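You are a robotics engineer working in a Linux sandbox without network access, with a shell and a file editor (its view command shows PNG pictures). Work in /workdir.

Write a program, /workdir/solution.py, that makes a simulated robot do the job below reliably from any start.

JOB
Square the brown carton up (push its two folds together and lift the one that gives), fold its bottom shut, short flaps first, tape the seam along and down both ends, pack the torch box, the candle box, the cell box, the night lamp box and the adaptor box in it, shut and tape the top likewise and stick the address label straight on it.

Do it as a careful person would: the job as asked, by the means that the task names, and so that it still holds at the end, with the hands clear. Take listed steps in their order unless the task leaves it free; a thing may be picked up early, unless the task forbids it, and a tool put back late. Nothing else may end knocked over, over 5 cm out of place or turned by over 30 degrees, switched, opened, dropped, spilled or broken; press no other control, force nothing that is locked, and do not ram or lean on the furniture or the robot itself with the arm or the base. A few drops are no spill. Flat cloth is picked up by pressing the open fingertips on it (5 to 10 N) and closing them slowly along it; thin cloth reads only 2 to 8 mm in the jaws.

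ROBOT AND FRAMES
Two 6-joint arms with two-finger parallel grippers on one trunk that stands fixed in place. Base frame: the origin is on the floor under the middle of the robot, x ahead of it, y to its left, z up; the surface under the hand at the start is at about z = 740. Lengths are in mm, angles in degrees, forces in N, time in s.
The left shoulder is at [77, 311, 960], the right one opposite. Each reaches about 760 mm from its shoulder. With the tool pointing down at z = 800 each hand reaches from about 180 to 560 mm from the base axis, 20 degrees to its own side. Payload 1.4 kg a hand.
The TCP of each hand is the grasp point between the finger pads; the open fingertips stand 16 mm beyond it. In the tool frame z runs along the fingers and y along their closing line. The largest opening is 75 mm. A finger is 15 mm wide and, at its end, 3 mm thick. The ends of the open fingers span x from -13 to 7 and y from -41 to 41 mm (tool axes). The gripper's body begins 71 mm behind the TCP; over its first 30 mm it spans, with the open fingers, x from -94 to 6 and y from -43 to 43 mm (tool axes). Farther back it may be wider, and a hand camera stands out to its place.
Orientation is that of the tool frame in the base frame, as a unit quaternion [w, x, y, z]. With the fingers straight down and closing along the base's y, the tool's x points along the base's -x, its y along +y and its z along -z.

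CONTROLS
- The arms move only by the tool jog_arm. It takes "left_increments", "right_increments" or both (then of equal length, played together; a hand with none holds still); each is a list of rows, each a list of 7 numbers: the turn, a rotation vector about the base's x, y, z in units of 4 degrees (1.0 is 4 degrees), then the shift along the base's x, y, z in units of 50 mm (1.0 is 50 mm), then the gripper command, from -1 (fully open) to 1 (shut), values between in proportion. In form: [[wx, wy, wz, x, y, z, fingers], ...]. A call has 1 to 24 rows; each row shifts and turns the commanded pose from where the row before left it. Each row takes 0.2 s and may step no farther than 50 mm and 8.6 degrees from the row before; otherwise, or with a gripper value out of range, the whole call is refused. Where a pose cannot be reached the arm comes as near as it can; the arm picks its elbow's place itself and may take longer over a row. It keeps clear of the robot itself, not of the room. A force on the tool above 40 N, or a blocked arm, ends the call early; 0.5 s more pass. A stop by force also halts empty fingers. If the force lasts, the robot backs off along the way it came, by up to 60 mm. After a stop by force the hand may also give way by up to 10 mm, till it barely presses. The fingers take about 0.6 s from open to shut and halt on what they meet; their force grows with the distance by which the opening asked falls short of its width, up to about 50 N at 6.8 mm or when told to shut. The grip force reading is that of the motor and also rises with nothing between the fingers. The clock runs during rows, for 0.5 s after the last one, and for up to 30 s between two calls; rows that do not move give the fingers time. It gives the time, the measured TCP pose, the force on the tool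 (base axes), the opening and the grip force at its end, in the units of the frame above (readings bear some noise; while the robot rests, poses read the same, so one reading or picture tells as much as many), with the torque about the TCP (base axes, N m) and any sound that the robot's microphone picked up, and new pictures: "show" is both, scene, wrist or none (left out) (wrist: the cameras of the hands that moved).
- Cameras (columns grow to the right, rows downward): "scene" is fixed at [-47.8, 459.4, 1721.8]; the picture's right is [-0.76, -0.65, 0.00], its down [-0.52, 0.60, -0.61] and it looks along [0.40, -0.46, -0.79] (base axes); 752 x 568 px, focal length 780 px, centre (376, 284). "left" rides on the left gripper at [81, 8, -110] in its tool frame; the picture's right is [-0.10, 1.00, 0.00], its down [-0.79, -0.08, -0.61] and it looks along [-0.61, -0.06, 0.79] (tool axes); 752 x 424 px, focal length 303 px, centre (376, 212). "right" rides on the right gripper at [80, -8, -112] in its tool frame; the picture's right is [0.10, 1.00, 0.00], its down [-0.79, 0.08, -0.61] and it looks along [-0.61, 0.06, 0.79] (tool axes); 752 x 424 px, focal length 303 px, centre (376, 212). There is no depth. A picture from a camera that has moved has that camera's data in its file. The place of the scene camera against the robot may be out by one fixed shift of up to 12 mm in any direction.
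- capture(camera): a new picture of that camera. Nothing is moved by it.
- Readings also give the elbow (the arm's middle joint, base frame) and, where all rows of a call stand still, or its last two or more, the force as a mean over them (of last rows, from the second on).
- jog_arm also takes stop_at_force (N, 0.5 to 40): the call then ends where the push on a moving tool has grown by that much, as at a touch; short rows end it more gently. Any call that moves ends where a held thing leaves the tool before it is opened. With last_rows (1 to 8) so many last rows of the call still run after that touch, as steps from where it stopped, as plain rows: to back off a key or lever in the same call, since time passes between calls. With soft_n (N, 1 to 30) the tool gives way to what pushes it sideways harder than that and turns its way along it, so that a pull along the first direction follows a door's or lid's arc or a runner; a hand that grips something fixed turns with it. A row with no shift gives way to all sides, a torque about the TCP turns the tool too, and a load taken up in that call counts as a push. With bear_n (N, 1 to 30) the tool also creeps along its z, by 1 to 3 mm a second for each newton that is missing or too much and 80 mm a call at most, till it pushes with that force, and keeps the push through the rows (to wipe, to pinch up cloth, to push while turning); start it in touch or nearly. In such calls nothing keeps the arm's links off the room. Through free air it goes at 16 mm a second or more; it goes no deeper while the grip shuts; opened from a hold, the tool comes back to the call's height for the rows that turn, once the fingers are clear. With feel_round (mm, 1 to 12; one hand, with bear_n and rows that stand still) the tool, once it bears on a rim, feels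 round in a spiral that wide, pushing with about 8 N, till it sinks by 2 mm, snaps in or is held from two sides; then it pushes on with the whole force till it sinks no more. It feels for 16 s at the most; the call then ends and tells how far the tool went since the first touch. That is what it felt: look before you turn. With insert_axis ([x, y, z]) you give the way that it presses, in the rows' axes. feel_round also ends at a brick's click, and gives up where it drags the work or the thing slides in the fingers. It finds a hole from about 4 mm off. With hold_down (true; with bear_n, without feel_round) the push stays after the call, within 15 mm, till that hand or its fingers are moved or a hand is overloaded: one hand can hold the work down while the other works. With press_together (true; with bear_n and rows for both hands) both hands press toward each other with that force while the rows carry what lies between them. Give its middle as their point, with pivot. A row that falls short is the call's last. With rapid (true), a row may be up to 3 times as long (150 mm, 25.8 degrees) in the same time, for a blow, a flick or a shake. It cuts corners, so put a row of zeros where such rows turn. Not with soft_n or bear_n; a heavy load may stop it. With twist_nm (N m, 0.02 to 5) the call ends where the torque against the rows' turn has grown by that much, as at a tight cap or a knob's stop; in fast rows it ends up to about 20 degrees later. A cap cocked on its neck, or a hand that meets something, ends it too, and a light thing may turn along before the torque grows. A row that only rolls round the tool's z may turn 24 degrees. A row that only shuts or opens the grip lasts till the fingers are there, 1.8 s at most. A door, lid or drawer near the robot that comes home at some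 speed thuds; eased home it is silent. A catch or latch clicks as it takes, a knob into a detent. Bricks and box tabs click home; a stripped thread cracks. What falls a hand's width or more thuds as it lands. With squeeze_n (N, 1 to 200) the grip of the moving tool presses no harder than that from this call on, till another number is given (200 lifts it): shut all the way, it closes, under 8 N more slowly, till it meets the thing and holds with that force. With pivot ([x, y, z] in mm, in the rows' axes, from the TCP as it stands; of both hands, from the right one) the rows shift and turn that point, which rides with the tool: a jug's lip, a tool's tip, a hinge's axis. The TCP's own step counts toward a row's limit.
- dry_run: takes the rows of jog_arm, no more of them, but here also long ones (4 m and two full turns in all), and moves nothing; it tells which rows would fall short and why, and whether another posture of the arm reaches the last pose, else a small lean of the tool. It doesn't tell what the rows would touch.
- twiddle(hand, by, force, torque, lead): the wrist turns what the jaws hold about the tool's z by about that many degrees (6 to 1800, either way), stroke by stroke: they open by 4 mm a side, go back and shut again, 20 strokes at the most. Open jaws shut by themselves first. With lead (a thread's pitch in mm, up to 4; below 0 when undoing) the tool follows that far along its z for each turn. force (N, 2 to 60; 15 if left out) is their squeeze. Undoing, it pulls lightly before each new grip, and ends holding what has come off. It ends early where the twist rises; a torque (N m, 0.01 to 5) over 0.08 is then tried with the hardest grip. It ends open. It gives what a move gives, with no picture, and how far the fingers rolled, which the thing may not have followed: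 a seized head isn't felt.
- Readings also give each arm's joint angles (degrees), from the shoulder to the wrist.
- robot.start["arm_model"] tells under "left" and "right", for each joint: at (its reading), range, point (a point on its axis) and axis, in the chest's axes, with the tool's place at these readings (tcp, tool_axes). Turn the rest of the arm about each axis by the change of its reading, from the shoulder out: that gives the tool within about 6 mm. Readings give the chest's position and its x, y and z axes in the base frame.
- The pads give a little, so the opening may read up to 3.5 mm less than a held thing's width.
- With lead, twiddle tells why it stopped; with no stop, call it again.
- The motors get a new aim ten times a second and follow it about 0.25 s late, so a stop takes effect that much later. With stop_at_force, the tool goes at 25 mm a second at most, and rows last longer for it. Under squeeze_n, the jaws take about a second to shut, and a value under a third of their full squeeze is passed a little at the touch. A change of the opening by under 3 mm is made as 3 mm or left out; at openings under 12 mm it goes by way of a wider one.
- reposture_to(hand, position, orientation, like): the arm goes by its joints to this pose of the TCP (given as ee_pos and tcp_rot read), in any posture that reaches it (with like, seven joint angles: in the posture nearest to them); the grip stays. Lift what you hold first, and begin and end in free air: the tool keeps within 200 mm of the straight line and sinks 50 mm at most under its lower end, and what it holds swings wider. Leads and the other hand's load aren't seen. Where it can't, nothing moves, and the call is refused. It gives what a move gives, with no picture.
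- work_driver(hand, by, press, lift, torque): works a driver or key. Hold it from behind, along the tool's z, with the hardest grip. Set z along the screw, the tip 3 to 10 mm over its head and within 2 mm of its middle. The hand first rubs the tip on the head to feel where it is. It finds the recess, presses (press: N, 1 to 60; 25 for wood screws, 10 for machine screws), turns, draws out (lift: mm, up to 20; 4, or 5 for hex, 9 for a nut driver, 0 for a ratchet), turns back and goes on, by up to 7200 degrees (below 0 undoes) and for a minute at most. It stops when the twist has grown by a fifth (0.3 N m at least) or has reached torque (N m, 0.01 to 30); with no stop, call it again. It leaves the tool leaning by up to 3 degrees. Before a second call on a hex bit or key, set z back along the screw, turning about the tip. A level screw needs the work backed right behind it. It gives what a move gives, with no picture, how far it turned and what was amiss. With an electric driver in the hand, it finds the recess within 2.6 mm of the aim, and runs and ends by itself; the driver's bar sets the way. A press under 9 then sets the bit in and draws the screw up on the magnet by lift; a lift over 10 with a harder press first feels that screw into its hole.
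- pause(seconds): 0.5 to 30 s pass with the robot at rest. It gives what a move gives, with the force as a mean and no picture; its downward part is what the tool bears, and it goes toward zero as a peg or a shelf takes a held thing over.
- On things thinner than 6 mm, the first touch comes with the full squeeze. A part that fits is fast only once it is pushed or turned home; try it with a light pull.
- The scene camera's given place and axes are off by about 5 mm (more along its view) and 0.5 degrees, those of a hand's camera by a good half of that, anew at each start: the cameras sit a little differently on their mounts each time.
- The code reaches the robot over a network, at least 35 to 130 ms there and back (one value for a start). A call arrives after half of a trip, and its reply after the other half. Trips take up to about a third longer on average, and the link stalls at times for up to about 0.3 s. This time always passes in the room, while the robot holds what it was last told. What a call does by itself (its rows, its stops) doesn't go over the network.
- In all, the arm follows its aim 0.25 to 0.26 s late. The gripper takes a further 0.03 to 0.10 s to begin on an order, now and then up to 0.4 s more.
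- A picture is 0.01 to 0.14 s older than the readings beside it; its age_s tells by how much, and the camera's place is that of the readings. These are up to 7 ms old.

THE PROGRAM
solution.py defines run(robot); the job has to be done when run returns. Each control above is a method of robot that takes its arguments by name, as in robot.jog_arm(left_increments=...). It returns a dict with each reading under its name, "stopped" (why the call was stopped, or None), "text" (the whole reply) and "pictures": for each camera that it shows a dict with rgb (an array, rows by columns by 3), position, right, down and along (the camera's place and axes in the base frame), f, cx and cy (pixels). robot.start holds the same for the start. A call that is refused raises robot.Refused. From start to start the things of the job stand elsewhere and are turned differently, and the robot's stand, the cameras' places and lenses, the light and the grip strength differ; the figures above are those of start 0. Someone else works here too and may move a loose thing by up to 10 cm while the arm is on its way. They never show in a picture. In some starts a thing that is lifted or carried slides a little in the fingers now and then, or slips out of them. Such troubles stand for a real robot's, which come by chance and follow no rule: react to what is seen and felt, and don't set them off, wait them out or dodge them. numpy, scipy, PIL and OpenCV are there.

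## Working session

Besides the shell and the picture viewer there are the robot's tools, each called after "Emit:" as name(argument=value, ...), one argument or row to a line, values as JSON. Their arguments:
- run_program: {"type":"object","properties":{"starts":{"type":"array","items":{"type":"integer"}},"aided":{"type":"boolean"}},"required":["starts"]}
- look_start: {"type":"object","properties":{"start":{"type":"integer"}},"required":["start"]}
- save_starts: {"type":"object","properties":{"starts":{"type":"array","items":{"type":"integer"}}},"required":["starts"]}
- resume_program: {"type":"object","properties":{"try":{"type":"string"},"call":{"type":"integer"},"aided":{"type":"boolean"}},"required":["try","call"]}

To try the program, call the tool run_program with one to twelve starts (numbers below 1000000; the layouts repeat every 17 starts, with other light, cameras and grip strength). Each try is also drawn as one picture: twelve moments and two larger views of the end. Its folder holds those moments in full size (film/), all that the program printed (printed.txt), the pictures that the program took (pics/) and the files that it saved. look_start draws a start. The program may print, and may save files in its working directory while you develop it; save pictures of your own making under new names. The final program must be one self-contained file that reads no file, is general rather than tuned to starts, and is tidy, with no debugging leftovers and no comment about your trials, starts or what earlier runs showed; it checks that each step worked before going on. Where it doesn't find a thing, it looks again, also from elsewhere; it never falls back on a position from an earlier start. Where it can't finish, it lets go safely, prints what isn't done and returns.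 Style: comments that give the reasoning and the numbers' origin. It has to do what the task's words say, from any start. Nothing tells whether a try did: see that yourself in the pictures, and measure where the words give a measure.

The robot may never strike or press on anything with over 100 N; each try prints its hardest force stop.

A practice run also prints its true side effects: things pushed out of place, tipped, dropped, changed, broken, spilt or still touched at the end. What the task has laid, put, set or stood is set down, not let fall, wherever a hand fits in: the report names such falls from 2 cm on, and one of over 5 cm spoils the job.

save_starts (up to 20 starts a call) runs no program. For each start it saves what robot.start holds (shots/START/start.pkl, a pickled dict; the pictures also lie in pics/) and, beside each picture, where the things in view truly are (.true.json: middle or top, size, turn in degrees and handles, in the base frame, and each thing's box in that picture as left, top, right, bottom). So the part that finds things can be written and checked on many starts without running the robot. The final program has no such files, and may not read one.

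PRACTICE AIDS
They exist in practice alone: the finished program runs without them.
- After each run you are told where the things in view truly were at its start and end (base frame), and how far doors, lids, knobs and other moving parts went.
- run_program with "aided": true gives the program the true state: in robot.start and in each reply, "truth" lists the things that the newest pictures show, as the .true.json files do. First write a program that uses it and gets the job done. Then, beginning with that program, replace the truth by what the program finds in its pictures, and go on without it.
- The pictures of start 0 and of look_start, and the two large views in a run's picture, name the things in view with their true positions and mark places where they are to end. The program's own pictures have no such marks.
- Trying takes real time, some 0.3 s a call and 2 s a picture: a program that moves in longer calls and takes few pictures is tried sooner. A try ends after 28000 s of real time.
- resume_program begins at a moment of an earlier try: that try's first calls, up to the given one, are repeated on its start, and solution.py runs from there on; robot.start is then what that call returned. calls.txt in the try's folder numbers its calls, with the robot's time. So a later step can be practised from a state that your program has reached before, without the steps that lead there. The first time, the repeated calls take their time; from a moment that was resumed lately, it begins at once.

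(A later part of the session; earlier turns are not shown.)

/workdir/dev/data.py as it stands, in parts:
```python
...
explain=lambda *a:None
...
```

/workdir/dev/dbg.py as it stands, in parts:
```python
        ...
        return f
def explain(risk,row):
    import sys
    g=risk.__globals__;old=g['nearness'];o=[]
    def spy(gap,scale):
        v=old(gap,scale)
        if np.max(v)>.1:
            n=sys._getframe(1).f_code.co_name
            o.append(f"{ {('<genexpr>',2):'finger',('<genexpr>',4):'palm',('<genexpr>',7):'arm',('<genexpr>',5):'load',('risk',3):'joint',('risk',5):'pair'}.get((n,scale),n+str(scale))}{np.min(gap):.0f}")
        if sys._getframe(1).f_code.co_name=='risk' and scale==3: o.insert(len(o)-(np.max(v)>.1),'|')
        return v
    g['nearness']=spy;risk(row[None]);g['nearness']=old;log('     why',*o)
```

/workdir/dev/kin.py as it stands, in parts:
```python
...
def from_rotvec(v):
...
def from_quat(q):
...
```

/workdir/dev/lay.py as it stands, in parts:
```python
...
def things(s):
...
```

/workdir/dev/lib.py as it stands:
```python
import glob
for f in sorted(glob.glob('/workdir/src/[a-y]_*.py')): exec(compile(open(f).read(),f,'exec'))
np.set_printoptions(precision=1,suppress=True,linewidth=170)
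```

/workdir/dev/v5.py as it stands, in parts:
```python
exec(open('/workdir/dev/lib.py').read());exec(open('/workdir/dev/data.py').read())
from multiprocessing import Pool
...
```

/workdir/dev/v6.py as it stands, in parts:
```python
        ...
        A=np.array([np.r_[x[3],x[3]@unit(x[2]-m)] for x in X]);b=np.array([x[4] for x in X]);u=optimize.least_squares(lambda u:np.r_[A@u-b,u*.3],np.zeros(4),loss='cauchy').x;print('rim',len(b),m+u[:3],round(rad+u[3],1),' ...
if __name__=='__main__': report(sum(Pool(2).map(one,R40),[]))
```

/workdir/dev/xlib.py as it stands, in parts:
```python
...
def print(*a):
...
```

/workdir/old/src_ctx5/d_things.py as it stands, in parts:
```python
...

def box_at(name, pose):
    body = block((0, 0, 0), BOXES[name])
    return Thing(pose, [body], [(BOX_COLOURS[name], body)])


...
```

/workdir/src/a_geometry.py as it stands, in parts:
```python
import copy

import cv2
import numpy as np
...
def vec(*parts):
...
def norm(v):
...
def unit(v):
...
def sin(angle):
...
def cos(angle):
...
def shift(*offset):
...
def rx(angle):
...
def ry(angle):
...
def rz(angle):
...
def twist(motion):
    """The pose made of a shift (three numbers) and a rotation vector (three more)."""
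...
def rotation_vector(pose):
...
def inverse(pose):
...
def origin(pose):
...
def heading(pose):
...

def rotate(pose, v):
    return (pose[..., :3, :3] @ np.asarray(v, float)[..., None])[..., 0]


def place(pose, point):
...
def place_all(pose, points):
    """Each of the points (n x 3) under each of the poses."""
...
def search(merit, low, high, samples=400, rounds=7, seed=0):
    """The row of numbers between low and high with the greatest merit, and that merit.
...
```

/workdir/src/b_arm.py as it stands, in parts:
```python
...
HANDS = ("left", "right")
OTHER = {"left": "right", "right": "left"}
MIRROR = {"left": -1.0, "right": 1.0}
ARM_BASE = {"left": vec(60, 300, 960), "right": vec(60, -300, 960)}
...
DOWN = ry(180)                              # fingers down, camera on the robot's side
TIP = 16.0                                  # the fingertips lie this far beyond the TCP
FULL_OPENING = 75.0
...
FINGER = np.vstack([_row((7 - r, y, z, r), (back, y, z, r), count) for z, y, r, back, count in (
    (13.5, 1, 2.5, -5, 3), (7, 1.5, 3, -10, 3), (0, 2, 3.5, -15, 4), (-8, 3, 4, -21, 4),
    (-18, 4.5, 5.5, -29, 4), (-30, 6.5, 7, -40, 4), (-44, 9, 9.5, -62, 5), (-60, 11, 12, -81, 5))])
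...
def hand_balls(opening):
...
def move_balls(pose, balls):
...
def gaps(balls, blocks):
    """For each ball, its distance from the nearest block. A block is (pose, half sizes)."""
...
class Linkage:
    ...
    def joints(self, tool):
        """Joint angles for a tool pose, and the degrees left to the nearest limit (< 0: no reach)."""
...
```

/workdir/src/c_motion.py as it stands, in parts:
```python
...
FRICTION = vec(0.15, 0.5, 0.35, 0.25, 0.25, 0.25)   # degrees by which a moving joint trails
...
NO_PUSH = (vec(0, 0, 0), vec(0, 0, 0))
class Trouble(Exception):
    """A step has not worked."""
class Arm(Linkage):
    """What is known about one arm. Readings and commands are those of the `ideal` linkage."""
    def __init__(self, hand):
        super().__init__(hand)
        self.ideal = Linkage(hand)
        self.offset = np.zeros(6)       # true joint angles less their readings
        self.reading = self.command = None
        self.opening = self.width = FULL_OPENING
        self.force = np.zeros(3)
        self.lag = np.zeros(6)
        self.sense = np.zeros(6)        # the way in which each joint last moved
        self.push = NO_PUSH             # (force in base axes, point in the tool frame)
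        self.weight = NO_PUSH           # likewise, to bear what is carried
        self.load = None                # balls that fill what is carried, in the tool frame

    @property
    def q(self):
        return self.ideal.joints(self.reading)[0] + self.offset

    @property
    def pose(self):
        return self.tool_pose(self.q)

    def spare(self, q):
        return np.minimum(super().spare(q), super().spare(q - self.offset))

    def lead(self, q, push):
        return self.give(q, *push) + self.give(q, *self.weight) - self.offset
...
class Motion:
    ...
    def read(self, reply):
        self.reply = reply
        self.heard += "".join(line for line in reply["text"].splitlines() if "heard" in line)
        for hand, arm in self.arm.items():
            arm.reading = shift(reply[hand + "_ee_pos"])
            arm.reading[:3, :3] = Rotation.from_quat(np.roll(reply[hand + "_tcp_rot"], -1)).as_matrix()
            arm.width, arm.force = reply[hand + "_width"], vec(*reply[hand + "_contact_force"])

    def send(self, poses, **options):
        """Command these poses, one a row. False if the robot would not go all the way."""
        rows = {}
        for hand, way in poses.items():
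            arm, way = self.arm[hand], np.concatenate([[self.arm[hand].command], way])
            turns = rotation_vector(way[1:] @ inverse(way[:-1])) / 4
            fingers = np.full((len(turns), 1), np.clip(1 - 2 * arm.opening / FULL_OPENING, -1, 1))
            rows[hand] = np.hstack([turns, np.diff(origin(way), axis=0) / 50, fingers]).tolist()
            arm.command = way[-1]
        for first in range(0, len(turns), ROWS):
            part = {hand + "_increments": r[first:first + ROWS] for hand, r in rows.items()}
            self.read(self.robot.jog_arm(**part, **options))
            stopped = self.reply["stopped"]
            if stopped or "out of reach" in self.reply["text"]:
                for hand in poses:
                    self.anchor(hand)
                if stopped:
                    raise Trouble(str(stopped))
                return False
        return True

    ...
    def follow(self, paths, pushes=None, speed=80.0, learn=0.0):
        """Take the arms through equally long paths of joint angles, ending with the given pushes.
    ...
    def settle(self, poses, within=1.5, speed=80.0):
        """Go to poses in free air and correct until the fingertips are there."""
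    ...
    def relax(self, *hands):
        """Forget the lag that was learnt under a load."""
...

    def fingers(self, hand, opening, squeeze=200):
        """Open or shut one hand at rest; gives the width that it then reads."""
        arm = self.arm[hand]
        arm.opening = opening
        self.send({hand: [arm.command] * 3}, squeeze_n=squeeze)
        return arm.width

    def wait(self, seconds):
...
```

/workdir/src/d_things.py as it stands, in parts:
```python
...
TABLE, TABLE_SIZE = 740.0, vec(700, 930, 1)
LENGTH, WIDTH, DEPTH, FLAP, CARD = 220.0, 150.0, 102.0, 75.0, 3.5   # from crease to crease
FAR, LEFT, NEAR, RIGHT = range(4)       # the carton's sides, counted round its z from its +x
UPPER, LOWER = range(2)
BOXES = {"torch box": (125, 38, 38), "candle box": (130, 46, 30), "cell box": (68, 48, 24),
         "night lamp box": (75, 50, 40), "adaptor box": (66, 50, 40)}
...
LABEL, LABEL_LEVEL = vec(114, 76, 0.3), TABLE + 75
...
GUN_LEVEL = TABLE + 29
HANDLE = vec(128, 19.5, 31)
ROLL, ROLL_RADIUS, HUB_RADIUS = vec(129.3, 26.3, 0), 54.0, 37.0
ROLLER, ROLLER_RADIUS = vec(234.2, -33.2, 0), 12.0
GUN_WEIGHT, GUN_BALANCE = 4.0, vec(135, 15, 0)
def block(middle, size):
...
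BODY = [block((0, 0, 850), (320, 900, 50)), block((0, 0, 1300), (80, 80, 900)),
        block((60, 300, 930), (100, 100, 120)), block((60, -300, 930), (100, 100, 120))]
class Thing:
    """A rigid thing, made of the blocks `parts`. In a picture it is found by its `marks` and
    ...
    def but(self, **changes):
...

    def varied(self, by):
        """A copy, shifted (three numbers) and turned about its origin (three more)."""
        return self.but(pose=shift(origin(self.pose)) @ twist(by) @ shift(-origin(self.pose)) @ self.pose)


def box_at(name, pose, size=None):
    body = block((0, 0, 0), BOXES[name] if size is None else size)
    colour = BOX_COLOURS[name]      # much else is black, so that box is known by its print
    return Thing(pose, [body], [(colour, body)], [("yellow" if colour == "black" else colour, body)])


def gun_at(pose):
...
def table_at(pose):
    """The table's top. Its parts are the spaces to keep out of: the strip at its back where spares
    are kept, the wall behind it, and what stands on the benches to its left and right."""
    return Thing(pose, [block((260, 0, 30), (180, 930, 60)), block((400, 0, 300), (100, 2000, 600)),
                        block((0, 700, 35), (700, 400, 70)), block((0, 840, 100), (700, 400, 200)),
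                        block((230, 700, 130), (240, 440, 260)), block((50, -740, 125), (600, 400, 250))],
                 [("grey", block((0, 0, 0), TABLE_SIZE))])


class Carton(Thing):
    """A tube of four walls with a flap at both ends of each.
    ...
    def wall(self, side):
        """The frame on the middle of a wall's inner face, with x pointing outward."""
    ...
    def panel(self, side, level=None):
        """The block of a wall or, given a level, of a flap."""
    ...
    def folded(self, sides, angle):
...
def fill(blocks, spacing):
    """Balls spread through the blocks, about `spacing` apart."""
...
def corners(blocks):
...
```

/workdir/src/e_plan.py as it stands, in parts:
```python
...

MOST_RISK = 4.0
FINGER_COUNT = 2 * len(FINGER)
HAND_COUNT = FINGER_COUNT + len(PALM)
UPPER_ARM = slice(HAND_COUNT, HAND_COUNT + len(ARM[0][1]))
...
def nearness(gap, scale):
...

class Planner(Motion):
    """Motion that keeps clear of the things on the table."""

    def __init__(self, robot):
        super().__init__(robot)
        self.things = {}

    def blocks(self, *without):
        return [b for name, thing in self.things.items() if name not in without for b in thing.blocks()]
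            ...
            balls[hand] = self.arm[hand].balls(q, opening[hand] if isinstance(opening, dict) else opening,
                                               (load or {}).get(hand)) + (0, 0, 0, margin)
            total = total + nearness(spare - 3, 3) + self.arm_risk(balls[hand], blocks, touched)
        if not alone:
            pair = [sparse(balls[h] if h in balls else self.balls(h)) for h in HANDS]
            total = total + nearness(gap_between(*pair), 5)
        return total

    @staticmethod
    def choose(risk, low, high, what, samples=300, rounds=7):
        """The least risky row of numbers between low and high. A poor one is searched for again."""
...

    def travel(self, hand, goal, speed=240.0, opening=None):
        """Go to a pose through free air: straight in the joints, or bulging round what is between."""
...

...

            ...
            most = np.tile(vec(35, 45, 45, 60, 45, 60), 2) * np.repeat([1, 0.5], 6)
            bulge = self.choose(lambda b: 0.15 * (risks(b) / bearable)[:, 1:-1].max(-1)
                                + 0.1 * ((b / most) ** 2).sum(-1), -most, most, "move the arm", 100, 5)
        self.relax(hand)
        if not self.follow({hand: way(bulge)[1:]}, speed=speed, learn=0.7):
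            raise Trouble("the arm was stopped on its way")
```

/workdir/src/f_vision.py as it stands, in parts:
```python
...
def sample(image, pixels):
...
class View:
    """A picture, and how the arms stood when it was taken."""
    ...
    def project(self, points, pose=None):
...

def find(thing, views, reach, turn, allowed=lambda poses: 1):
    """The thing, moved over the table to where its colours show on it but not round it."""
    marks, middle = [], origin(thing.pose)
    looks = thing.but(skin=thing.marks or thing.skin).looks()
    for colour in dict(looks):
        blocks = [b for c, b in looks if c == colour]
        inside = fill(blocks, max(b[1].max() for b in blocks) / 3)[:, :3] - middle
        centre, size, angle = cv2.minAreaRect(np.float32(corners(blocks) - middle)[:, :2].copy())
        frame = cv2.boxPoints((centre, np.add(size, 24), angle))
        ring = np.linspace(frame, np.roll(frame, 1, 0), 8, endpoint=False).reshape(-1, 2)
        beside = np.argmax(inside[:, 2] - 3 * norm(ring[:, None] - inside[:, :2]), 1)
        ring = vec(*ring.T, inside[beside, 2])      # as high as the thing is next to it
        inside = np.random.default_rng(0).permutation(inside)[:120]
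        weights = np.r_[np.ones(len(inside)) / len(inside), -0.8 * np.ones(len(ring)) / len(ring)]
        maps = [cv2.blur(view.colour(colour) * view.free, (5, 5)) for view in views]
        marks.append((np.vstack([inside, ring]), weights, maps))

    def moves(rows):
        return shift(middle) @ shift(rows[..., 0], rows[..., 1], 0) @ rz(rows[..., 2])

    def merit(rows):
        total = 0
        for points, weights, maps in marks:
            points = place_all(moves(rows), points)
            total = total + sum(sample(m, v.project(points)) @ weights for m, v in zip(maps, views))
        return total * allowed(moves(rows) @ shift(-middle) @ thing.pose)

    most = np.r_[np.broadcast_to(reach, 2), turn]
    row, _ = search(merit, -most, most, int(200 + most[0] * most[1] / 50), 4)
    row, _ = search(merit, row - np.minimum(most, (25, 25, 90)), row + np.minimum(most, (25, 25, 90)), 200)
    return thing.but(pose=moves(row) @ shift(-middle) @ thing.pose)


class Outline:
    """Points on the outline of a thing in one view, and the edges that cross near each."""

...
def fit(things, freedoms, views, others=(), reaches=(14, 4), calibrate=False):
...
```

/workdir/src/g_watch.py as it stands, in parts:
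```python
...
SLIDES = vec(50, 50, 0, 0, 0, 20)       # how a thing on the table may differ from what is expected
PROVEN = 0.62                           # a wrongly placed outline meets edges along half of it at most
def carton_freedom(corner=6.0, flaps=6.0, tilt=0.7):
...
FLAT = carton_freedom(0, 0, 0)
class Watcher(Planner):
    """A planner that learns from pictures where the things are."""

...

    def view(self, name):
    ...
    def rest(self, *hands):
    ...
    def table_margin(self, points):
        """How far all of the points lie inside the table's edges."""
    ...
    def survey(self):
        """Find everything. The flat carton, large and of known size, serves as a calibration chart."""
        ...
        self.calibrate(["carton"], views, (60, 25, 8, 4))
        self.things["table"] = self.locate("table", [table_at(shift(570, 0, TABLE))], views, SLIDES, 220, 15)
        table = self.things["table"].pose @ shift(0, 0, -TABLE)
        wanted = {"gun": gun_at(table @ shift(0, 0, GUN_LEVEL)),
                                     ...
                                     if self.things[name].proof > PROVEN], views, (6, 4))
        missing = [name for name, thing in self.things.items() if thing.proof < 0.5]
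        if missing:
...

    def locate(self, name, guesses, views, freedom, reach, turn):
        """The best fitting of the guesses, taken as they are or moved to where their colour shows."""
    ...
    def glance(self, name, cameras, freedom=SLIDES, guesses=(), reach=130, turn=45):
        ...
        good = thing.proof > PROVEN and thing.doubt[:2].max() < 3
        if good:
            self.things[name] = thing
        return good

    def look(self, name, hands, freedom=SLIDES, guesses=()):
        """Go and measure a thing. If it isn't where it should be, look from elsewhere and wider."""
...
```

View /tmp/m.png

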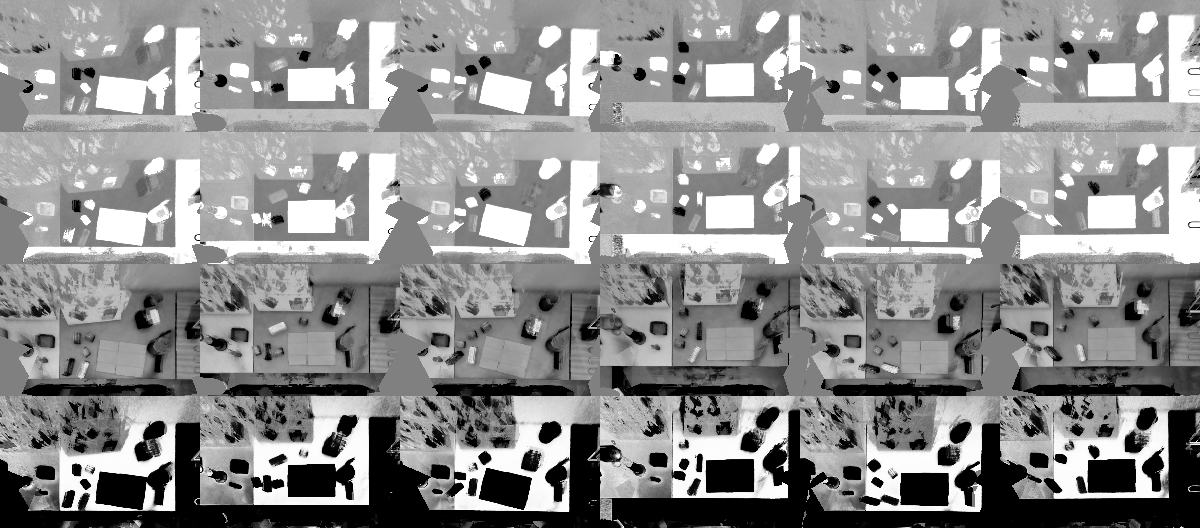

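```bash
cd /workdir; python - <<'EOF'
p='src/f_vision.py';s=open(p).read()
a=s.index('def find(');b=s.index('class Outline')
s=s[:a]+'''def find(thing, views, reach, turn, allowed=lambda poses: 1):
    """The thing, moved over the table to where its colours show on it but not round it."""
    looks, middle, marks = thing.but(skin=thing.marks or thing.skin).looks(), origin(thing.pose), []
    for colour in dict(looks):
        blocks = [b for c, b in looks if c == colour]
        inside = fill(blocks, min(50, max(b[1].max() for b in blocks) / 3))[:, :3] - middle
        centre, size, angle = cv2.minAreaRect(np.float32(corners(blocks) - middle)[:, :2].copy())
        frame = cv2.boxPoints((centre, np.add(size, 24), angle))
        ring = np.linspace(frame, np.roll(frame, 1, 0), 8, endpoint=False).reshape(-1, 2)
        beside = np.argmax(inside[:, 2] - 3 * norm(ring[:, None] - inside[:, :2]), 1)
        ring = vec(*ring.T, inside[beside, 2])      # as high as the thing is next to it
        inside = np.random.default_rng(0).permutation(inside)[:80]
        weights = np.r_[np.ones(len(inside)) / len(inside), -0.8 * np.ones(len(ring)) / len(ring)]
        maps = [cv2.blur(cv2.merge([view.colour(colour) * view.free, view.free]), (5, 5)) for view in views]
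        marks.append((np.vstack([inside, ring]), weights, maps))

    def moves(rows):
        return shift(middle) @ shift(rows[..., 0], rows[..., 1], 0) @ rz(rows[..., 2])

    def merit(rows):
        total = 0
        for points, weights, maps in marks:
            points = place_all(moves(rows), points)
            sums = sum(sample(m, view.project(points)) for m, view in zip(maps, views))
            total = total + sums[..., 0] / (sums[..., 1] + 1) @ weights    # a mean over who sees it
        return total * allowed(moves(rows) @ shift(-middle) @ thing.pose)

    most = np.r_[np.broadcast_to(reach, 2), turn]
    row, _ = search(merit, -most, most, int(300 + most[0] * most[1] / 50), 6)
    close = np.minimum(most, (40, 40, 90))
    row, _ = search(merit, row - close, row + close, 300, 9)
    return thing.but(pose=moves(row) @ shift(-middle) @ thing.pose)


'''+s[b:]
open(p,'w').write(s)
p='src/d_things.py';s=open(p).read()
s=s.replace('''                 [("grey", block((0, 0, 0), TABLE_SIZE))])''','''                 [("grey", block((0, 0, 0), TABLE_SIZE))], [("grey", strip) for strip in border])''').replace('''left and right."""
    return Thing(pose, [block((260''','''left and right."""
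    border = [b for s in (-1, 1) for b in (block((335 * s, 0, 0), (30, 930, 1)), block((0, 450 * s, 0), (700, 30, 1)))]
    return Thing(pose, [block((260''')
open(p,'w').write(s)
p='src/g_watch.py';s=open(p).read()
s=s.replace('''        self.things["table"] = self.locate("table", [table_at(shift(570, 0, TABLE))], views, SLIDES, 220, 15)
''','''        self.things["table"], = fit([find(table_at(shift(570, 0, TABLE)), views, 220, 6)], [SLIDES], views)
''').replace("in self.things.items() if thing.proof < 0.5]","in self.things.items() if thing.proof < 0.5 and name != \"table\"]")
open(p,'w').write(s)
EOF
export OMP_NUM_THREADS=1 OPENBLAS_NUM_THREADS=1; timeout 400 python dev/v5.py 2>&1 | tail -14
```

```text
0 |tab [ 535 -148] -1 0.66 |gun  -1 0.99 |fee [-4 -3] -1 0.91 |boa [706  49] 6 0.93 |tor  -1 0.90 |can  -0 0.81 |cel  0 0.94 |nig  -1 0.93 |ada  -0 0.93 12s
1 not found: gun, candle box |tab [764 -36] 0 0.42 |gun [ 126 -108] 36 0.31 |fee  1 0.86 |boa [687 167] -2 0.87 |tor [ 497 -379] 21 0.53 |can [348 -16] -86 0.46 |cel  0 0.94 |nig  0 0.93 |ada  -1 0.93 15s
2 |tab [584 -93] 0 0.70 |gun  0 0.97 |fee  1 0.92 |boa [792 115] 0 0.97 |tor  0 0.93 |can  1 0.76 |cel  0 0.95 |nig  0 0.90 |ada  0 0.91 12s
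3 |tab [582 -95] -1 0.72 |gun  1 0.98 |fee  1 0.87 |boa [780  50] -0 0.95 |tor  -0 0.91 |can  -0 0.84 |cel  -1 0.97 |nig  -0 0.93 |ada  1 0.92 12s
4 |tab [534 -90] -0 0.71 |gun  -0 0.98 |fee  0 0.87 |boa [740 110] 2 0.94 |tor  -1 0.97 |can  -0 0.92 |cel  -0 0.96 |nig  -0 0.97 |ada  -1 0.96 12s
6 |tab [ 536 -144] -0 0.61 |gun  -0 0.98 |fee  -0 0.83 |boa [708  30] 4 0.90 |tor  -0 0.95 |can  -1 0.82 |cel [4 1] -1 0.95 |nig  -0 0.96 |ada  -1 0.95 12s
7 |tab [ 632 -247] 0 0.76 |gun  1 0.98 |fee  1 0.91 |boa [839 -78] 2 0.96 |tor  0 0.97 |can  -0 0.86 |cel  0 0.91 |nig  1 0.95 |ada  0 0.95 12s
8 |tab [583 -42] -0 0.68 |gun  0 0.97 |fee  -1 0.89 |boa [780 136] -4 0.95 |tor  -1 0.94 |can  -0 0.88 |cel  -0 0.94 |nig  -1 0.98 |ada  -0 0.94 12s
9 |tab [ 532 -192] 0 0.70 |gun  0 0.98 |fee  0 0.90 |boa [726 -25] 0 0.94 |tor  0 0.87 |can  -0 0.82 |cel  -0 0.94 |nig  -0 0.96 |ada  0 0.95 12s
10 |tab [ 634 -143] 1 0.57 |gun [4 2] 1 0.99 |fee  1 0.91 |boa [826  31] -0 0.95 |tor  0 0.95 |can  0 0.84 |cel  0 0.96 |nig [-2  3] 0 0.90 |ada  1 0.94 12s
11 |tab [635 -96] -0 0.75 |gun  1 0.97 |fee  1 0.89 |boa [829  67] 0 0.94 |tor  -0 0.95 |can  0 0.87 |cel  -0 0.94 |nig  -0 0.89 |ada  1 0.94 12s
13 |tab [ 634 -137] 1 0.76 |gun  1 0.98 |fee  1 0.94 |boa [817  52] -1 0.96 |tor  -0 0.97 |can  1 0.89 |cel  0 0.95 |nig  -0 0.94 |ada  -0 0.94 12s
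```

```bash
cd /workdir; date; python - <<'EOF'
p='src/g_watch.py';s=open(p).read()
s=s.replace('''        self.things["table"], = fit([find(table_at(shift(570, 0, TABLE)), views, 220, 6)], [SLIDES], views)
''','''        # The table stands in front of the robot's deck, and the carton lies on it.
        carton = origin(self.things["carton"].pose)
        table = find(table_at(shift(630, 0, TABLE)), views, (150, 320), 6,
                     lambda poses: (np.abs(origin(poses) - carton) < TABLE_SIZE / 2 - 100)[:, :2].all(-1))
        self.things["table"], = fit([table], [SLIDES], views, BODY)
''')
open(p,'w').write(s)
p='src/e_plan.py';s=open(p).read()
a=s.index('    @staticmethod\n    def choose');b=s.index('    def travel')
s=s[:a]+s[b:]
s=s.replace('class Planner(Motion):','''def least(risk, low, high, samples=300, rounds=7, seed=0):
    """The least risk that is found between the bounds, and its row of numbers."""
    row, merit = search(lambda rows: -np.log(risk(rows) + 1e-6), low, high, samples, rounds, seed)
    return np.exp(-merit), row


def choose(risk, low, high, what, samples=300, rounds=7):
    """The least risky row of numbers between the bounds. A poor one is searched for again."""
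    found = []
    for effort in (1, 2, 3):
        found.append(least(risk, low, high, samples * effort, rounds * effort, effort))
        value, row = min(found, key=lambda pair: pair[0])
        if value < 0.5 * effort:
            break
    if value > 0.4 or what not in ("move the arm", "look"): log("  plan", what, row, "risk %.2f" % value)  # DEBUG
    if value > 0.4: explain(risk, row)  # DEBUG
    if value > MOST_RISK:
        raise Trouble("no room to " + what)
    return row


def touching(attitude, point, way, opening=0):
    """The pose of this attitude in which the fingertips, coming along `way`, touch the point;
    and where they do, in the tool frame."""
    attitude = shift(-origin(attitude)) @ attitude
    balls = hand_balls(opening)[[0, 2, 5, len(FINGER), len(FINGER) + 2, len(FINGER) + 5]]
    ahead = rotate(inverse(attitude), way)
    share = np.exp(ahead @ balls[:, :3].T + balls[:, 3])
    mean = share / share.sum(-1, keepdims=True) @ balls
    spot = mean[..., :3] + mean[..., 3:] * ahead
    return shift(point) @ attitude @ shift(-spot), spot


def raised(height):
    return shift(0, 0, height)


def between(start, end, share):
    """The pose that lies this share of the way from one pose to another."""
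    turn = twist(np.r_[0, 0, 0, share * rotation_vector(end @ inverse(start))])
    return shift(origin(start) + share * (origin(end) - origin(start))) @ turn @ shift(-origin(start)) @ start


class Planner(Motion):''').replace('self.choose(','choose(')
s=s.replace('''        if not self.follow({hand: way(bulge)[1:]}, speed=speed, learn=0.7):
            raise Trouble("the arm was stopped on its way")
''','''        if not self.follow({hand: way(bulge)[1:]}, speed=speed, learn=0.7):
            if norm(origin(arm.pose) - origin(goal)) > 20:
                raise Trouble("the arm was stopped on its way")

    def take(self, hand, name, weight=NO_PUSH):
        """From now on the thing rides with the hand; `arm.held` has its pose in the tool frame."""
        arm, thing = self.arm[hand], self.things.pop(name)
        arm.holds, arm.held, arm.weight = name, thing.but(pose=inverse(arm.pose) @ thing.pose), weight

    def release(self, hand, opening=FULL_OPENING):
        arm = self.arm[hand]
        self.things[arm.holds] = arm.held.but(pose=arm.pose @ arm.held.pose)
        arm.holds, arm.held, arm.weight = None, None, NO_PUSH
        self.fingers(hand, opening)

    def press(self, hand, touch, force, speed=60.0):
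        """Bear down with the fingertips; `touch` is what `touching` gives."""
        self.move({hand: touch[0]}, {hand: (vec(0, 0, -force), touch[1])}, speed)

''').replace("MOST_RISK = 4.0\n","MOST_RISK = 4.0\nDOWNWARD = vec(0, 0, -1)\n")
open(p,'w').write(s)
p='src/g_watch.py';s=open(p).read()
s=s.replace('self.choose(','choose(')
s=s.replace('''    def look(self, name''','''    def check_hold(self, hand, cameras):
        """Measure how the held thing sits in the fingers, where it may have slid."""
        arm, views = self.arm[hand], [self.view(camera) for camera in cameras]
        thing, = fit([arm.held.but(pose=arm.pose @ arm.held.pose)], [np.repeat([5, 4], 3)], views,
                     self.blocks("table"), (20, 8, 4))
        log("  held", arm.holds, origin(inverse(arm.pose @ arm.held.pose) @ thing.pose), rotation_vector(inverse(arm.pose @ arm.held.pose) @ thing.pose), "%.2f" % thing.proof); judge(self, arm.holds, thing)  # DEBUG
        if thing.proof > PROVEN:
            arm.held.pose = inverse(arm.pose) @ thing.pose

    def look(self, name''').replace('''        if good:
''','''        judge(self, name, thing)  # DEBUG
        if good:
''')
open(p,'w').write(s)
p='src/c_motion.py';s=open(p).read()
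s=s.replace('''        self.load = None                # balls that fill what is carried, in the tool frame
''','''        self.holds = self.held = None   # the name of what is carried, and that thing
''').replace('''    def spare(self, q):''','''    @property
    def load(self):
        return None if self.held is None else fill(self.held.blocks(), 45)

    def spare(self, q):''').replace('''    def fingers(self, hand, opening, squeeze=200):''','''    def fingers(self, hand, opening, squeeze=200, rows=3):''').replace("[arm.command] * 3}","[arm.command] * rows}")
open(p,'w').write(s)
EOF
cat > src/h_carton.py <<'EOF'
# ---------------------------------------------------------------------------------------------
# Squaring the carton up. It lies flat on one long wall. Folds in line only jam when pushed
# together, so the left hand pins the lower layer while the right pushes the other fold toward it
# and lifts it. A row is the left hand's (lean, tilt, place) and the right's (lean, pitch, place).
# ---------------------------------------------------------------------------------------------

LEDGE = -(DEPTH / 2 + FLAP)     # where the lower long flap ends, 4 mm beyond the short one on it
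CAGE = 42.0                     # the opening at which the fingers lie on both sides of a fold
WALL_STOP = 135.0               # creases spring back by a third, so from here to square
SQUARING_BOUNDS = (20, -35, -10, 22, -10, -35), (45, 15, 35, 36, 45, 35)


def pin(bed, row, ahead, height):
    attitude = bed @ ry(-row[..., 0]) @ rx(row[..., 1]) @ rz(-90) @ DOWN
    return touching(attitude, place(bed, vec(LEDGE + ahead, row[..., 2], height)), DOWNWARD)


def cage(bed, row, angle, out=0):
    """The lower fingertip lies on the rising wall, the upper one on the wall that it lifts."""
    lean, pitch, along = np.moveaxis(row[..., 3:6], -1, 0)
    drop, steep = CAGE * sin(lean), max(angle, 55)
    point = vec(along, -LENGTH / 2 - (WIDTH + out) * cos(angle) + drop * cos(steep) / sin(steep),
                np.maximum(0, 2 * CARD + (WIDTH + out) * sin(angle) - drop))
    spot = vec(10 * np.tanh(pitch / 5) - 3, -CAGE / 2, TIP)
    return bed @ shift(point) @ rx(lean) @ ry(-pitch) @ DOWN @ shift(-spot), spot


def crowding(bot, balls, scale=4):
    """The risk for a carton that takes up these balls. A box may be nudged; the rest may not."""
    boxes = [b for name in BOXES if name in bot.things for b in bot.things[name].blocks()]
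    return (nearness(gaps(balls, bot.blocks("carton", *BOXES) + BODY).min(-1), scale)
            + 0.4 * nearness(gaps(balls, boxes).min(-1), 2.5 * scale))


def squaring_risk(bot, bed, rows):
    others, openings = bot.blocks("carton"), {"left": 0, "right": CAGE}
    total = 0.02 * (((rows[:, :6] - (25, 0, 10, 34, 0, 0)) / (15, 30, 30, 8, 30, 30)) ** 2).sum(-1)
    for angle, out in ((2, 26), (45, 0), (90, 0), (WALL_STOP, 0)):
        tools = {"right": cage(bed, rows, angle, out)[0]}
        if angle <= 90:
            tools["left"] = pin(bed, rows, -out / 2, 0)[0]
        walls = bot.things["carton"].lying(np.eye(4), angle).blocks()
        total = total + bot.risk(tools, openings, others, [(bed @ p, half) for p, half in walls], alone=angle > 90)
        total = total + 0.5 * crowding(bot, move_balls(bed, vec(*corners(walls).T, 0)))
    # Afterwards a hand has to get at the flaps, between them and the robot's deck.
    return total + nearness(place(bed, (LEDGE, 0, 0))[..., 0] - 215, 15)


def slide_carton(bot, goal):
    """Draw the flat carton over the table with the fingertips pressed on its middle."""
    carton, others = bot.things["carton"], bot.blocks("carton")
    bed = carton.bed()

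    def touch(row, share):
        frame = between(bed, goal, share) @ shift(row[..., 0], -WIDTH / 2, 3 * CARD)
        return touching(frame @ rz(row[..., 1]) @ ry(-row[..., 2]) @ DOWN, origin(frame), DOWNWARD, FULL_OPENING)

    def risk(hand, rows):
        return (sum(bot.risk({hand: touch(rows, share)[0]}, FULL_OPENING, others, alone=True) for share in (0, 1))
                + 0.05 * ((rows / (50, 200, 20)) ** 2).sum(-1))

    bounds = (-40, -90, 0), (80, 90, 35)
    hand = min(HANDS, key=lambda h: least(partial(risk, h), *bounds)[0])
    row = choose(partial(risk, hand), *bounds, "slide the carton")
    bot.rest(OTHER[hand])
    bot.travel(hand, raised(30) @ touch(row, 0)[0], opening=FULL_OPENING)
    for share, force in ((0, 0), (0, 6), (0.5, 6), (1, 6), (1, 0)):
        drag = unit(origin(goal) - origin(bed)) * force * 0.4 * (share > 0)     # card on the table
        bot.move({hand: touch(row, share)[0]}, {hand: (drag + DOWNWARD * force, touch(row, 0)[1])})
    bot.move({hand: raised(40) @ touch(row, 1)[0]}, speed=150)
    bot.things["carton"] = carton.lying(goal, carton.corner)


def plan_squaring(bot):
    """The hands' row for the carton where it lies, after sliding it if they have no room there."""
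    low, high = SQUARING_BOUNDS
    for bearable in (0.7, 1.2, 2):
        carton = bot.look("carton", HANDS, carton_freedom(3, 0, 0))
        bed = carton.bed()
        value, row = least(partial(squaring_risk, bot, bed), low, high)
        log("  squaring here %.2f" % value, row)  # DEBUG
        if value < bearable:
            return row
        rim = fill(carton.lying(np.eye(4), 2).blocks(), 60)

        def beds(rows):
            return bed @ shift(rows[..., 6], rows[..., 7], 0) @ rz(rows[..., 8])

        def risk(rows):
            return (squaring_risk(bot, beds(rows), rows) + 0.05 * norm(rows[:, 6:] / (60, 60, 15))
                    + 0.5 * crowding(bot, move_balls(beds(rows), rim)))

        if carton.corner < 12:
            slide_carton(bot, beds(choose(risk, low + (-140, -140, -25), high + (140, 140, 25), "square up")))
    return choose(partial(squaring_risk, bot, bot.look("carton", HANDS, FLAT).bed()), low, high, "square up")


def square_up(bot, attempt):
    row = plan_squaring(bot)
    carton, right = bot.things["carton"], bot.arm["right"]
    bed, start = carton.bed(), carton.corner
    bot.rest("right")
    # The fingertips slide in above the lower layer until the upper one stops them, then go down.
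    height = 6.5 + (0, -2.5, 2.5, -1, 4)[attempt]
    bot.travel("left", pin(bed, row, -12, 35)[0], opening=0)
    bot.travel("right", raised(45) @ cage(bed, row, start, 28)[0], opening=CAGE)
    bot.settle({"left": pin(bed, row, -9, height)[0], "right": raised(6) @ cage(bed, row, start, 26)[0]}, 1.0)
    bot.move({"left": [pin(bed, row, 4, height)[0], pin(bed, row, 8, 0)[0]],
              "right": [raised(-2) @ cage(bed, row, start, 26)[0]] * 2}, speed=20)
    bot.press("left", pin(bed, row, 8, CARD), 13, speed=30)
    log("  pin", place(inverse(bed) @ bot.arm["left"].pose, pin(bed, row, 8, CARD)[1]))  # DEBUG
    bot.move({"right": raised(-2) @ cage(bed, row, start)[0]}, speed=50)
    for angle in [a for a in (10, 20, 32, 45, 60, 75, 90, 105, 120, WALL_STOP) if a > start]:
        if angle == 105:
            bot.move({"left": [pin(bed, row, -8, 15)[0], bed @ shift(-25, 60, 60) @ inverse(bed) @ bot.arm["left"].pose]})
        pose, spot = cage(bed, row, angle)
        # 3 N along the arc bend the creases; 6 N down the wall keep the fold between the fingers.
        bot.move({"right": pose}, {"right": (rotate(bed @ rx(-angle), (0, 6, 3)), spot)}, speed=50)
        astray = rotate(inverse(bed @ rx(-angle)), place(right.pose, spot) - place(pose, spot))
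        log("  ", angle, astray); angle in (20, 60, 120) and peek(bot)  # DEBUG
        if angle >= 45 and astray[1] > 16:
            bot.things["carton"] = carton.lying(bed, max(start, angle / 4))
            raise Trouble("the fold did not give")
    bot.wait(5)
    bot.move({"right": [cage(bed, row, angle, 8)[0] for angle in (120, 105, 90, 78)] + [cage(bed, row, 75, 55)[0]]})
    bot.things["carton"] = carton.lying(bed, 86)
    if bot.look("carton", HANDS, carton_freedom(10), [carton.lying(bed, a) for a in (4, 30, 60)]).corner < 70:
        raise Trouble("the carton did not stay square")


# ---------------------------------------------------------------------------------------------
# Moving and turning the squared carton.
# ---------------------------------------------------------------------------------------------


def grounded(carton, pose):
    """The pose, raised or lowered until the carton just touches the table."""
    return raised(TABLE - corners(carton.but(pose=pose).blocks())[..., 2].min(-1)) @ pose


def carry_carton(bot, level, goals):
    """Pinch one of the flaps at this end and set the carton down at one of the goals."""
    carton, others = bot.things["carton"], bot.blocks("carton")
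    shape = carton.but(pose=np.eye(4))
    rim = fill(shape.blocks(), 110)

    def way(goal, row, share):
        lift = row[..., 3] * min(1, 8 * share, 8 - 8 * share)
        return raised(lift) @ grounded(carton, between(carton.pose, goal, share))

    def pinch(side, row, out=0):
        return (shape.flap(side, level) @ shift(CARD / 2, row[..., 0], FLAP - 12) @ rx(row[..., 1])
                @ rz(90 + 180 * np.round(row[..., 2])) @ raised(out) @ DOWN)

    def risk(hand, side, goal, rows):
        total = 0.02 * ((rows / (100, 60, 100, 50)) ** 2).sum(-1)
        for share, out in ((0, 55), (0, 0), (0.25, 0), (0.5, 0), (0.75, 0), (1, 0), (1, 45)):
            at = carton.but(pose=way(goal, rows, share))
            total = total + 0.5 * bot.risk({hand: at.pose @ pinch(side, rows, out)}, 40 * (share in (0, 1)),
                                           others + at.blocks([(side, level)]), [at.panel(side, level)], alone=True)
            if 0 < share < 1:
                total = total + crowding(bot, move_balls(at.pose, rim))
        return total

    bounds = (-55, -70, 0, 14), (55, 70, 1, 100)
    options = [(hand, side, goal) for hand in HANDS for side in range(4) for goal in goals
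               if origin(carton.flap(side, level))[2] > TABLE + 40]
    hand, side, goal = min(options, key=lambda option: least(partial(risk, *option), *bounds, 60, 2)[0])
    row = choose(partial(risk, hand, side, goal), *bounds, "carry the carton")
    log("  by", hand, side)  # DEBUG
    bot.rest(OTHER[hand])
    bot.travel(hand, carton.pose @ pinch(side, row, 55), opening=45)
    bot.settle({hand: carton.pose @ pinch(side, row)}, 3)
    if bot.fingers(hand, 0) < 0.5:
        raise Trouble("the flap was missed")
    try:
        bot.move({hand: [way(goal, row, share) @ pinch(side, row) for share in np.arange(1, 8) / 8]}, speed=120)
        bot.move({hand: raised(8) @ way(goal, row, 1) @ pinch(side, row)}, learn=0.9)
        bot.move({hand: raised(-2) @ way(goal, row, 1) @ pinch(side, row)}, speed=40)
    finally:
        carton.pose = grounded(carton, bot.arm[hand].pose @ inverse(pinch(side, row)))
    bot.fingers(hand, 36)
    carton.pose = grounded(carton, goal)
    bot.move({hand: carton.pose @ pinch(side, row, 50)}, speed=150)


def tip_over(bot):
    """Lay the carton on its far wall. A finger of each hand presses on a long wall; between these
    two points the carton swings as they lift its near end over the far one."""
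    carton, others = bot.things["carton"], bot.blocks("carton")
    start, foot = carton.pose, shift(LENGTH / 2, 0, LEDGE)

    def way(angle, lift=0):
        return raised(lift) @ start @ shift(-TIP_BACK * min(angle / 65, 1), 0, 0) @ foot @ ry(angle) @ inverse(foot)

    def touch(hand, row, angle, lift=0, out=0):
        side, flipped = -MIRROR[hand], np.round(row[..., 3])
        spot = vec(0, side * (1 - 2 * flipped) * FULL_OPENING / 2, TIP)     # the outer finger's pad
        attitude = (shift(-origin(start)) @ start @ ry(row[..., 0] + row[..., 2] * angle / 90)
                    @ rx(-side * row[..., 1]) @ rz(180 * flipped) @ DOWN)
        point = place(way(angle, lift), (20 - LENGTH / 2, side * (WIDTH / 2 + CARD + out), 15))
        return shift(point) @ attitude @ shift(-spot), spot

    def risk(rows):
        total = 0.1 * ((rows[:, [1, 5]] / 30) ** 2 + (rows[:, [2, 6]] / 90 - 1) ** 2).mean(-1)
        for angle in (0, 45, 90):
            tools = {hand: touch(hand, r, angle, 0, 12)[0] for hand, r in zip(HANDS, np.split(rows, 2, -1))}
            total = total + 0.5 * bot.risk(tools, FULL_OPENING, others + carton.but(pose=way(angle)).blocks())
        return total

    rows = choose(risk, (-80, 10, 0, 0) * 2, (0, 45, 90, 1) * 2, "turn the carton over", 900, 14)
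    rows = dict(zip(HANDS, np.split(rows, 2)))

    def poses(*steps):
        return {hand: [touch(hand, row, *step)[0] for step in steps] for hand, row in rows.items()}

    bot.rest("right")
    for hand, (pose,) in poses((0, 30, 20)).items():
        bot.travel(hand, pose, opening=FULL_OPENING)
    bot.settle({hand: pose for hand, (pose,) in poses((0, 0, 10)).items()}, 2.5)
    # The pads bear the carton's 1.1 N at a squeeze of 4 N; under more the soft wrists buckle.
    for steps, borne, speed in (([(0, 0)], 0, 40), ([(10, 0), (20, 0)], 0.3, 40),
                                ([(35, 5), (50, 10), (65, 10)], 0.5, 80), ([(75, 0), (90, -3)], 0, 50)):
        bot.move(poses(*steps), {hand: (rotate(start, (0, 4 * MIRROR[hand], borne)), touch(hand, row, 0)[1])
                                 for hand, row in rows.items()}, speed)
    bot.move(poses((90, 0, 15), (90, 50, 25)))
    bot.things["carton"] = carton.but(pose=way(90))
    if bot.look("carton", HANDS, carton_freedom(3, 2), [carton]).pose[2, 2] > 0.5:
        raise Trouble("the carton did not tip over")


def turn_over(bot, attempt):
    if bot.look("carton", HANDS, carton_freedom(3, 2)).pose[2, 2] > 0.5:
        tip_over(bot)
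    carton = bot.things["carton"]
    upright = Carton(np.eye(4), 180 - carton.corner)
    upright.flaps[LOWER] = 90
    if carton.pose[2, 2] > -0.5:
        carry_carton(bot, LOWER, [work_place(bot, upright) @ ry(180)])
    bot.things["carton"] = upright.but(pose=carton.pose @ ry(180))
    bot.look("carton", HANDS, carton_freedom(3))


def stand_up(bot, attempt):
    """Stand the tube, bottom up, where the tape gun can be run over it."""
    if attempt:
        bot.look("carton", HANDS, carton_freedom())
    goal = work_place(bot, bot.things["carton"].but(pose=np.eye(4)))
    carry_carton(bot, UPPER, [goal, goal @ rz(180)])
    carton = bot.look("carton", HANDS, carton_freedom())
    if carton.pose[0, 0] < 0:       # the tube is the same after half a turn
        carton.pose, carton.flaps = carton.pose @ rz(180), np.roll(carton.flaps, 2, 1)


# ---------------------------------------------------------------------------------------------
# Folding flaps. A crease that is held for some seconds keeps 0.6 of its bend. A long flap jams
# on a short one that stands up by more than a few degrees.
# ---------------------------------------------------------------------------------------------

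KEPT, OVERFOLD, SHUT = 0.58, 150.0, 89.0


class Pusher:
    """Shut fingertips that fold one flap to the angle `last`. A row is the hand's lean at first
    and at last, its tilt at first and at last, its roll and its place along the flap."""

    def __init__(self, hand, carton, side, last, row):
        self.hand, self.carton, self.side, self.last, self.row = hand, carton, side, last, row
        self.first, self.force = carton.flaps[UPPER, side], 4.0

    def flap(self, angle):
        return self.carton.flap(self.side, UPPER, angle)

    def touch(self, angle, out=0):
        row, flap, share = self.row, self.flap(angle), max(angle, 0) / self.last
        lean, tilt = (row[..., i] + (row[..., i + 1] - row[..., i]) * share for i in (0, 2))
        attitude = self.carton.wall(self.side) @ ry(lean) @ rx(tilt) @ rz(row[..., 4]) @ DOWN
        # Near the flap's edge the push is light; later the tips keep further from slipping off it.
        lever = np.interp(angle, (0, 25, 70, 150), (64, 63, 54, 48))
        return touching(attitude, place(flap, vec(CARD + out, row[..., 5], lever)), -flap[:3, 0])


def plan_pushers(bot, carton, sides, lasts, places=(0, 0), further=lambda pushers: 0):
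    """A pusher for each hand, for two opposite flaps."""
    others, folding = bot.blocks("carton"), [(side, UPPER) for side in sides]
    shanks = np.vstack([FINGER[14:], FINGER[14:] * (1, -1, 1, 1)])

    def pushers(rows):
        return [Pusher(hand, carton, *job) for hand, *job in zip(HANDS, sides, lasts, np.split(rows, 2, -1))]

    def risk(rows):
        both = pushers(rows)
        total = further(both) + 0.01 * ((rows[:, [2, 3, 8, 9]] / 30) ** 2).sum(-1)
        for share, out in ((0, 20), (0.35, 0), (0.65, 0), (1, 0)):
            angles = np.clip(share * max(lasts), [p.first for p in both], lasts)
            now = carton.folded(sides, angles)
            tools = {p.hand: p.touch(angle, out)[0] for p, angle in zip(both, angles)}
            total = total + bot.risk(tools, 0, others + now.blocks(folding), [now.panel(*f) for f in folding])
            for p in both:      # only the very tips are to touch
                total = total + nearness(-tools[p.hand][..., :3, 2] @ now.flap(p.side)[:3, 0] - 0.1, 0.05)
                total = total + nearness(gaps(move_balls(tools[p.hand], shanks), [now.panel(p.side, UPPER)]).min(-1), 2)
        return total

    low, high = ([value for at in places for value in (*bounds, at + play)]
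                 for bounds, play in (((25, -25, -40, -40, -180), -3), ((60, 45, 40, 40, 180), 3)))
    return pushers(choose(risk, low, high, "fold the flaps", 900, 14))


def meet_flaps(bot, pushers):
    for p in pushers:
        bot.travel(p.hand, p.touch(p.first, 25)[0], opening=0)
    bot.settle({p.hand: p.touch(p.first, 3)[0] for p in pushers}, 2.5)


def push_flaps(bot, pushers, angles, weight=2.0):
    """Fold in steps, pushing harder where a flap trails. While the push is still level, a little
    `weight` on the flaps keeps the light carton from sliding."""
    for angle in [a for a in angles if a > min(p.first for p in pushers)]:
        touches = {p.hand: p.touch(angle) for p in pushers}
        down = np.interp(angle, (20, 50), (weight, 0))
        bot.move({hand: pose for hand, (pose, _) in touches.items()},
                 {p.hand: (rotate(p.flap(angle), (-p.force, 0, -down)), touches[p.hand][1]) for p in pushers}, 60)
        for p in pushers:
            pose, spot = touches[p.hand]
            behind = rotate(inverse(p.flap(angle)), place(bot.arm[p.hand].pose, spot) - place(pose, spot))
            p.force = np.clip(p.force + 0.3 * behind[0], 2, 10)     # a hand gives by 0.3 N a mm
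            bot.things["carton"].flaps[UPPER, p.side] = angle
            p.behind = behind  # DEBUG
        log("   ", angle, *[a for p in pushers for a in (p.hand[0], p.behind.round(), p.force)])  # DEBUG
    peek(bot)  # DEBUG


def leave_flaps(bot, pushers, rest):
    """Let the flaps spring back against the fingertips, and lift these off."""
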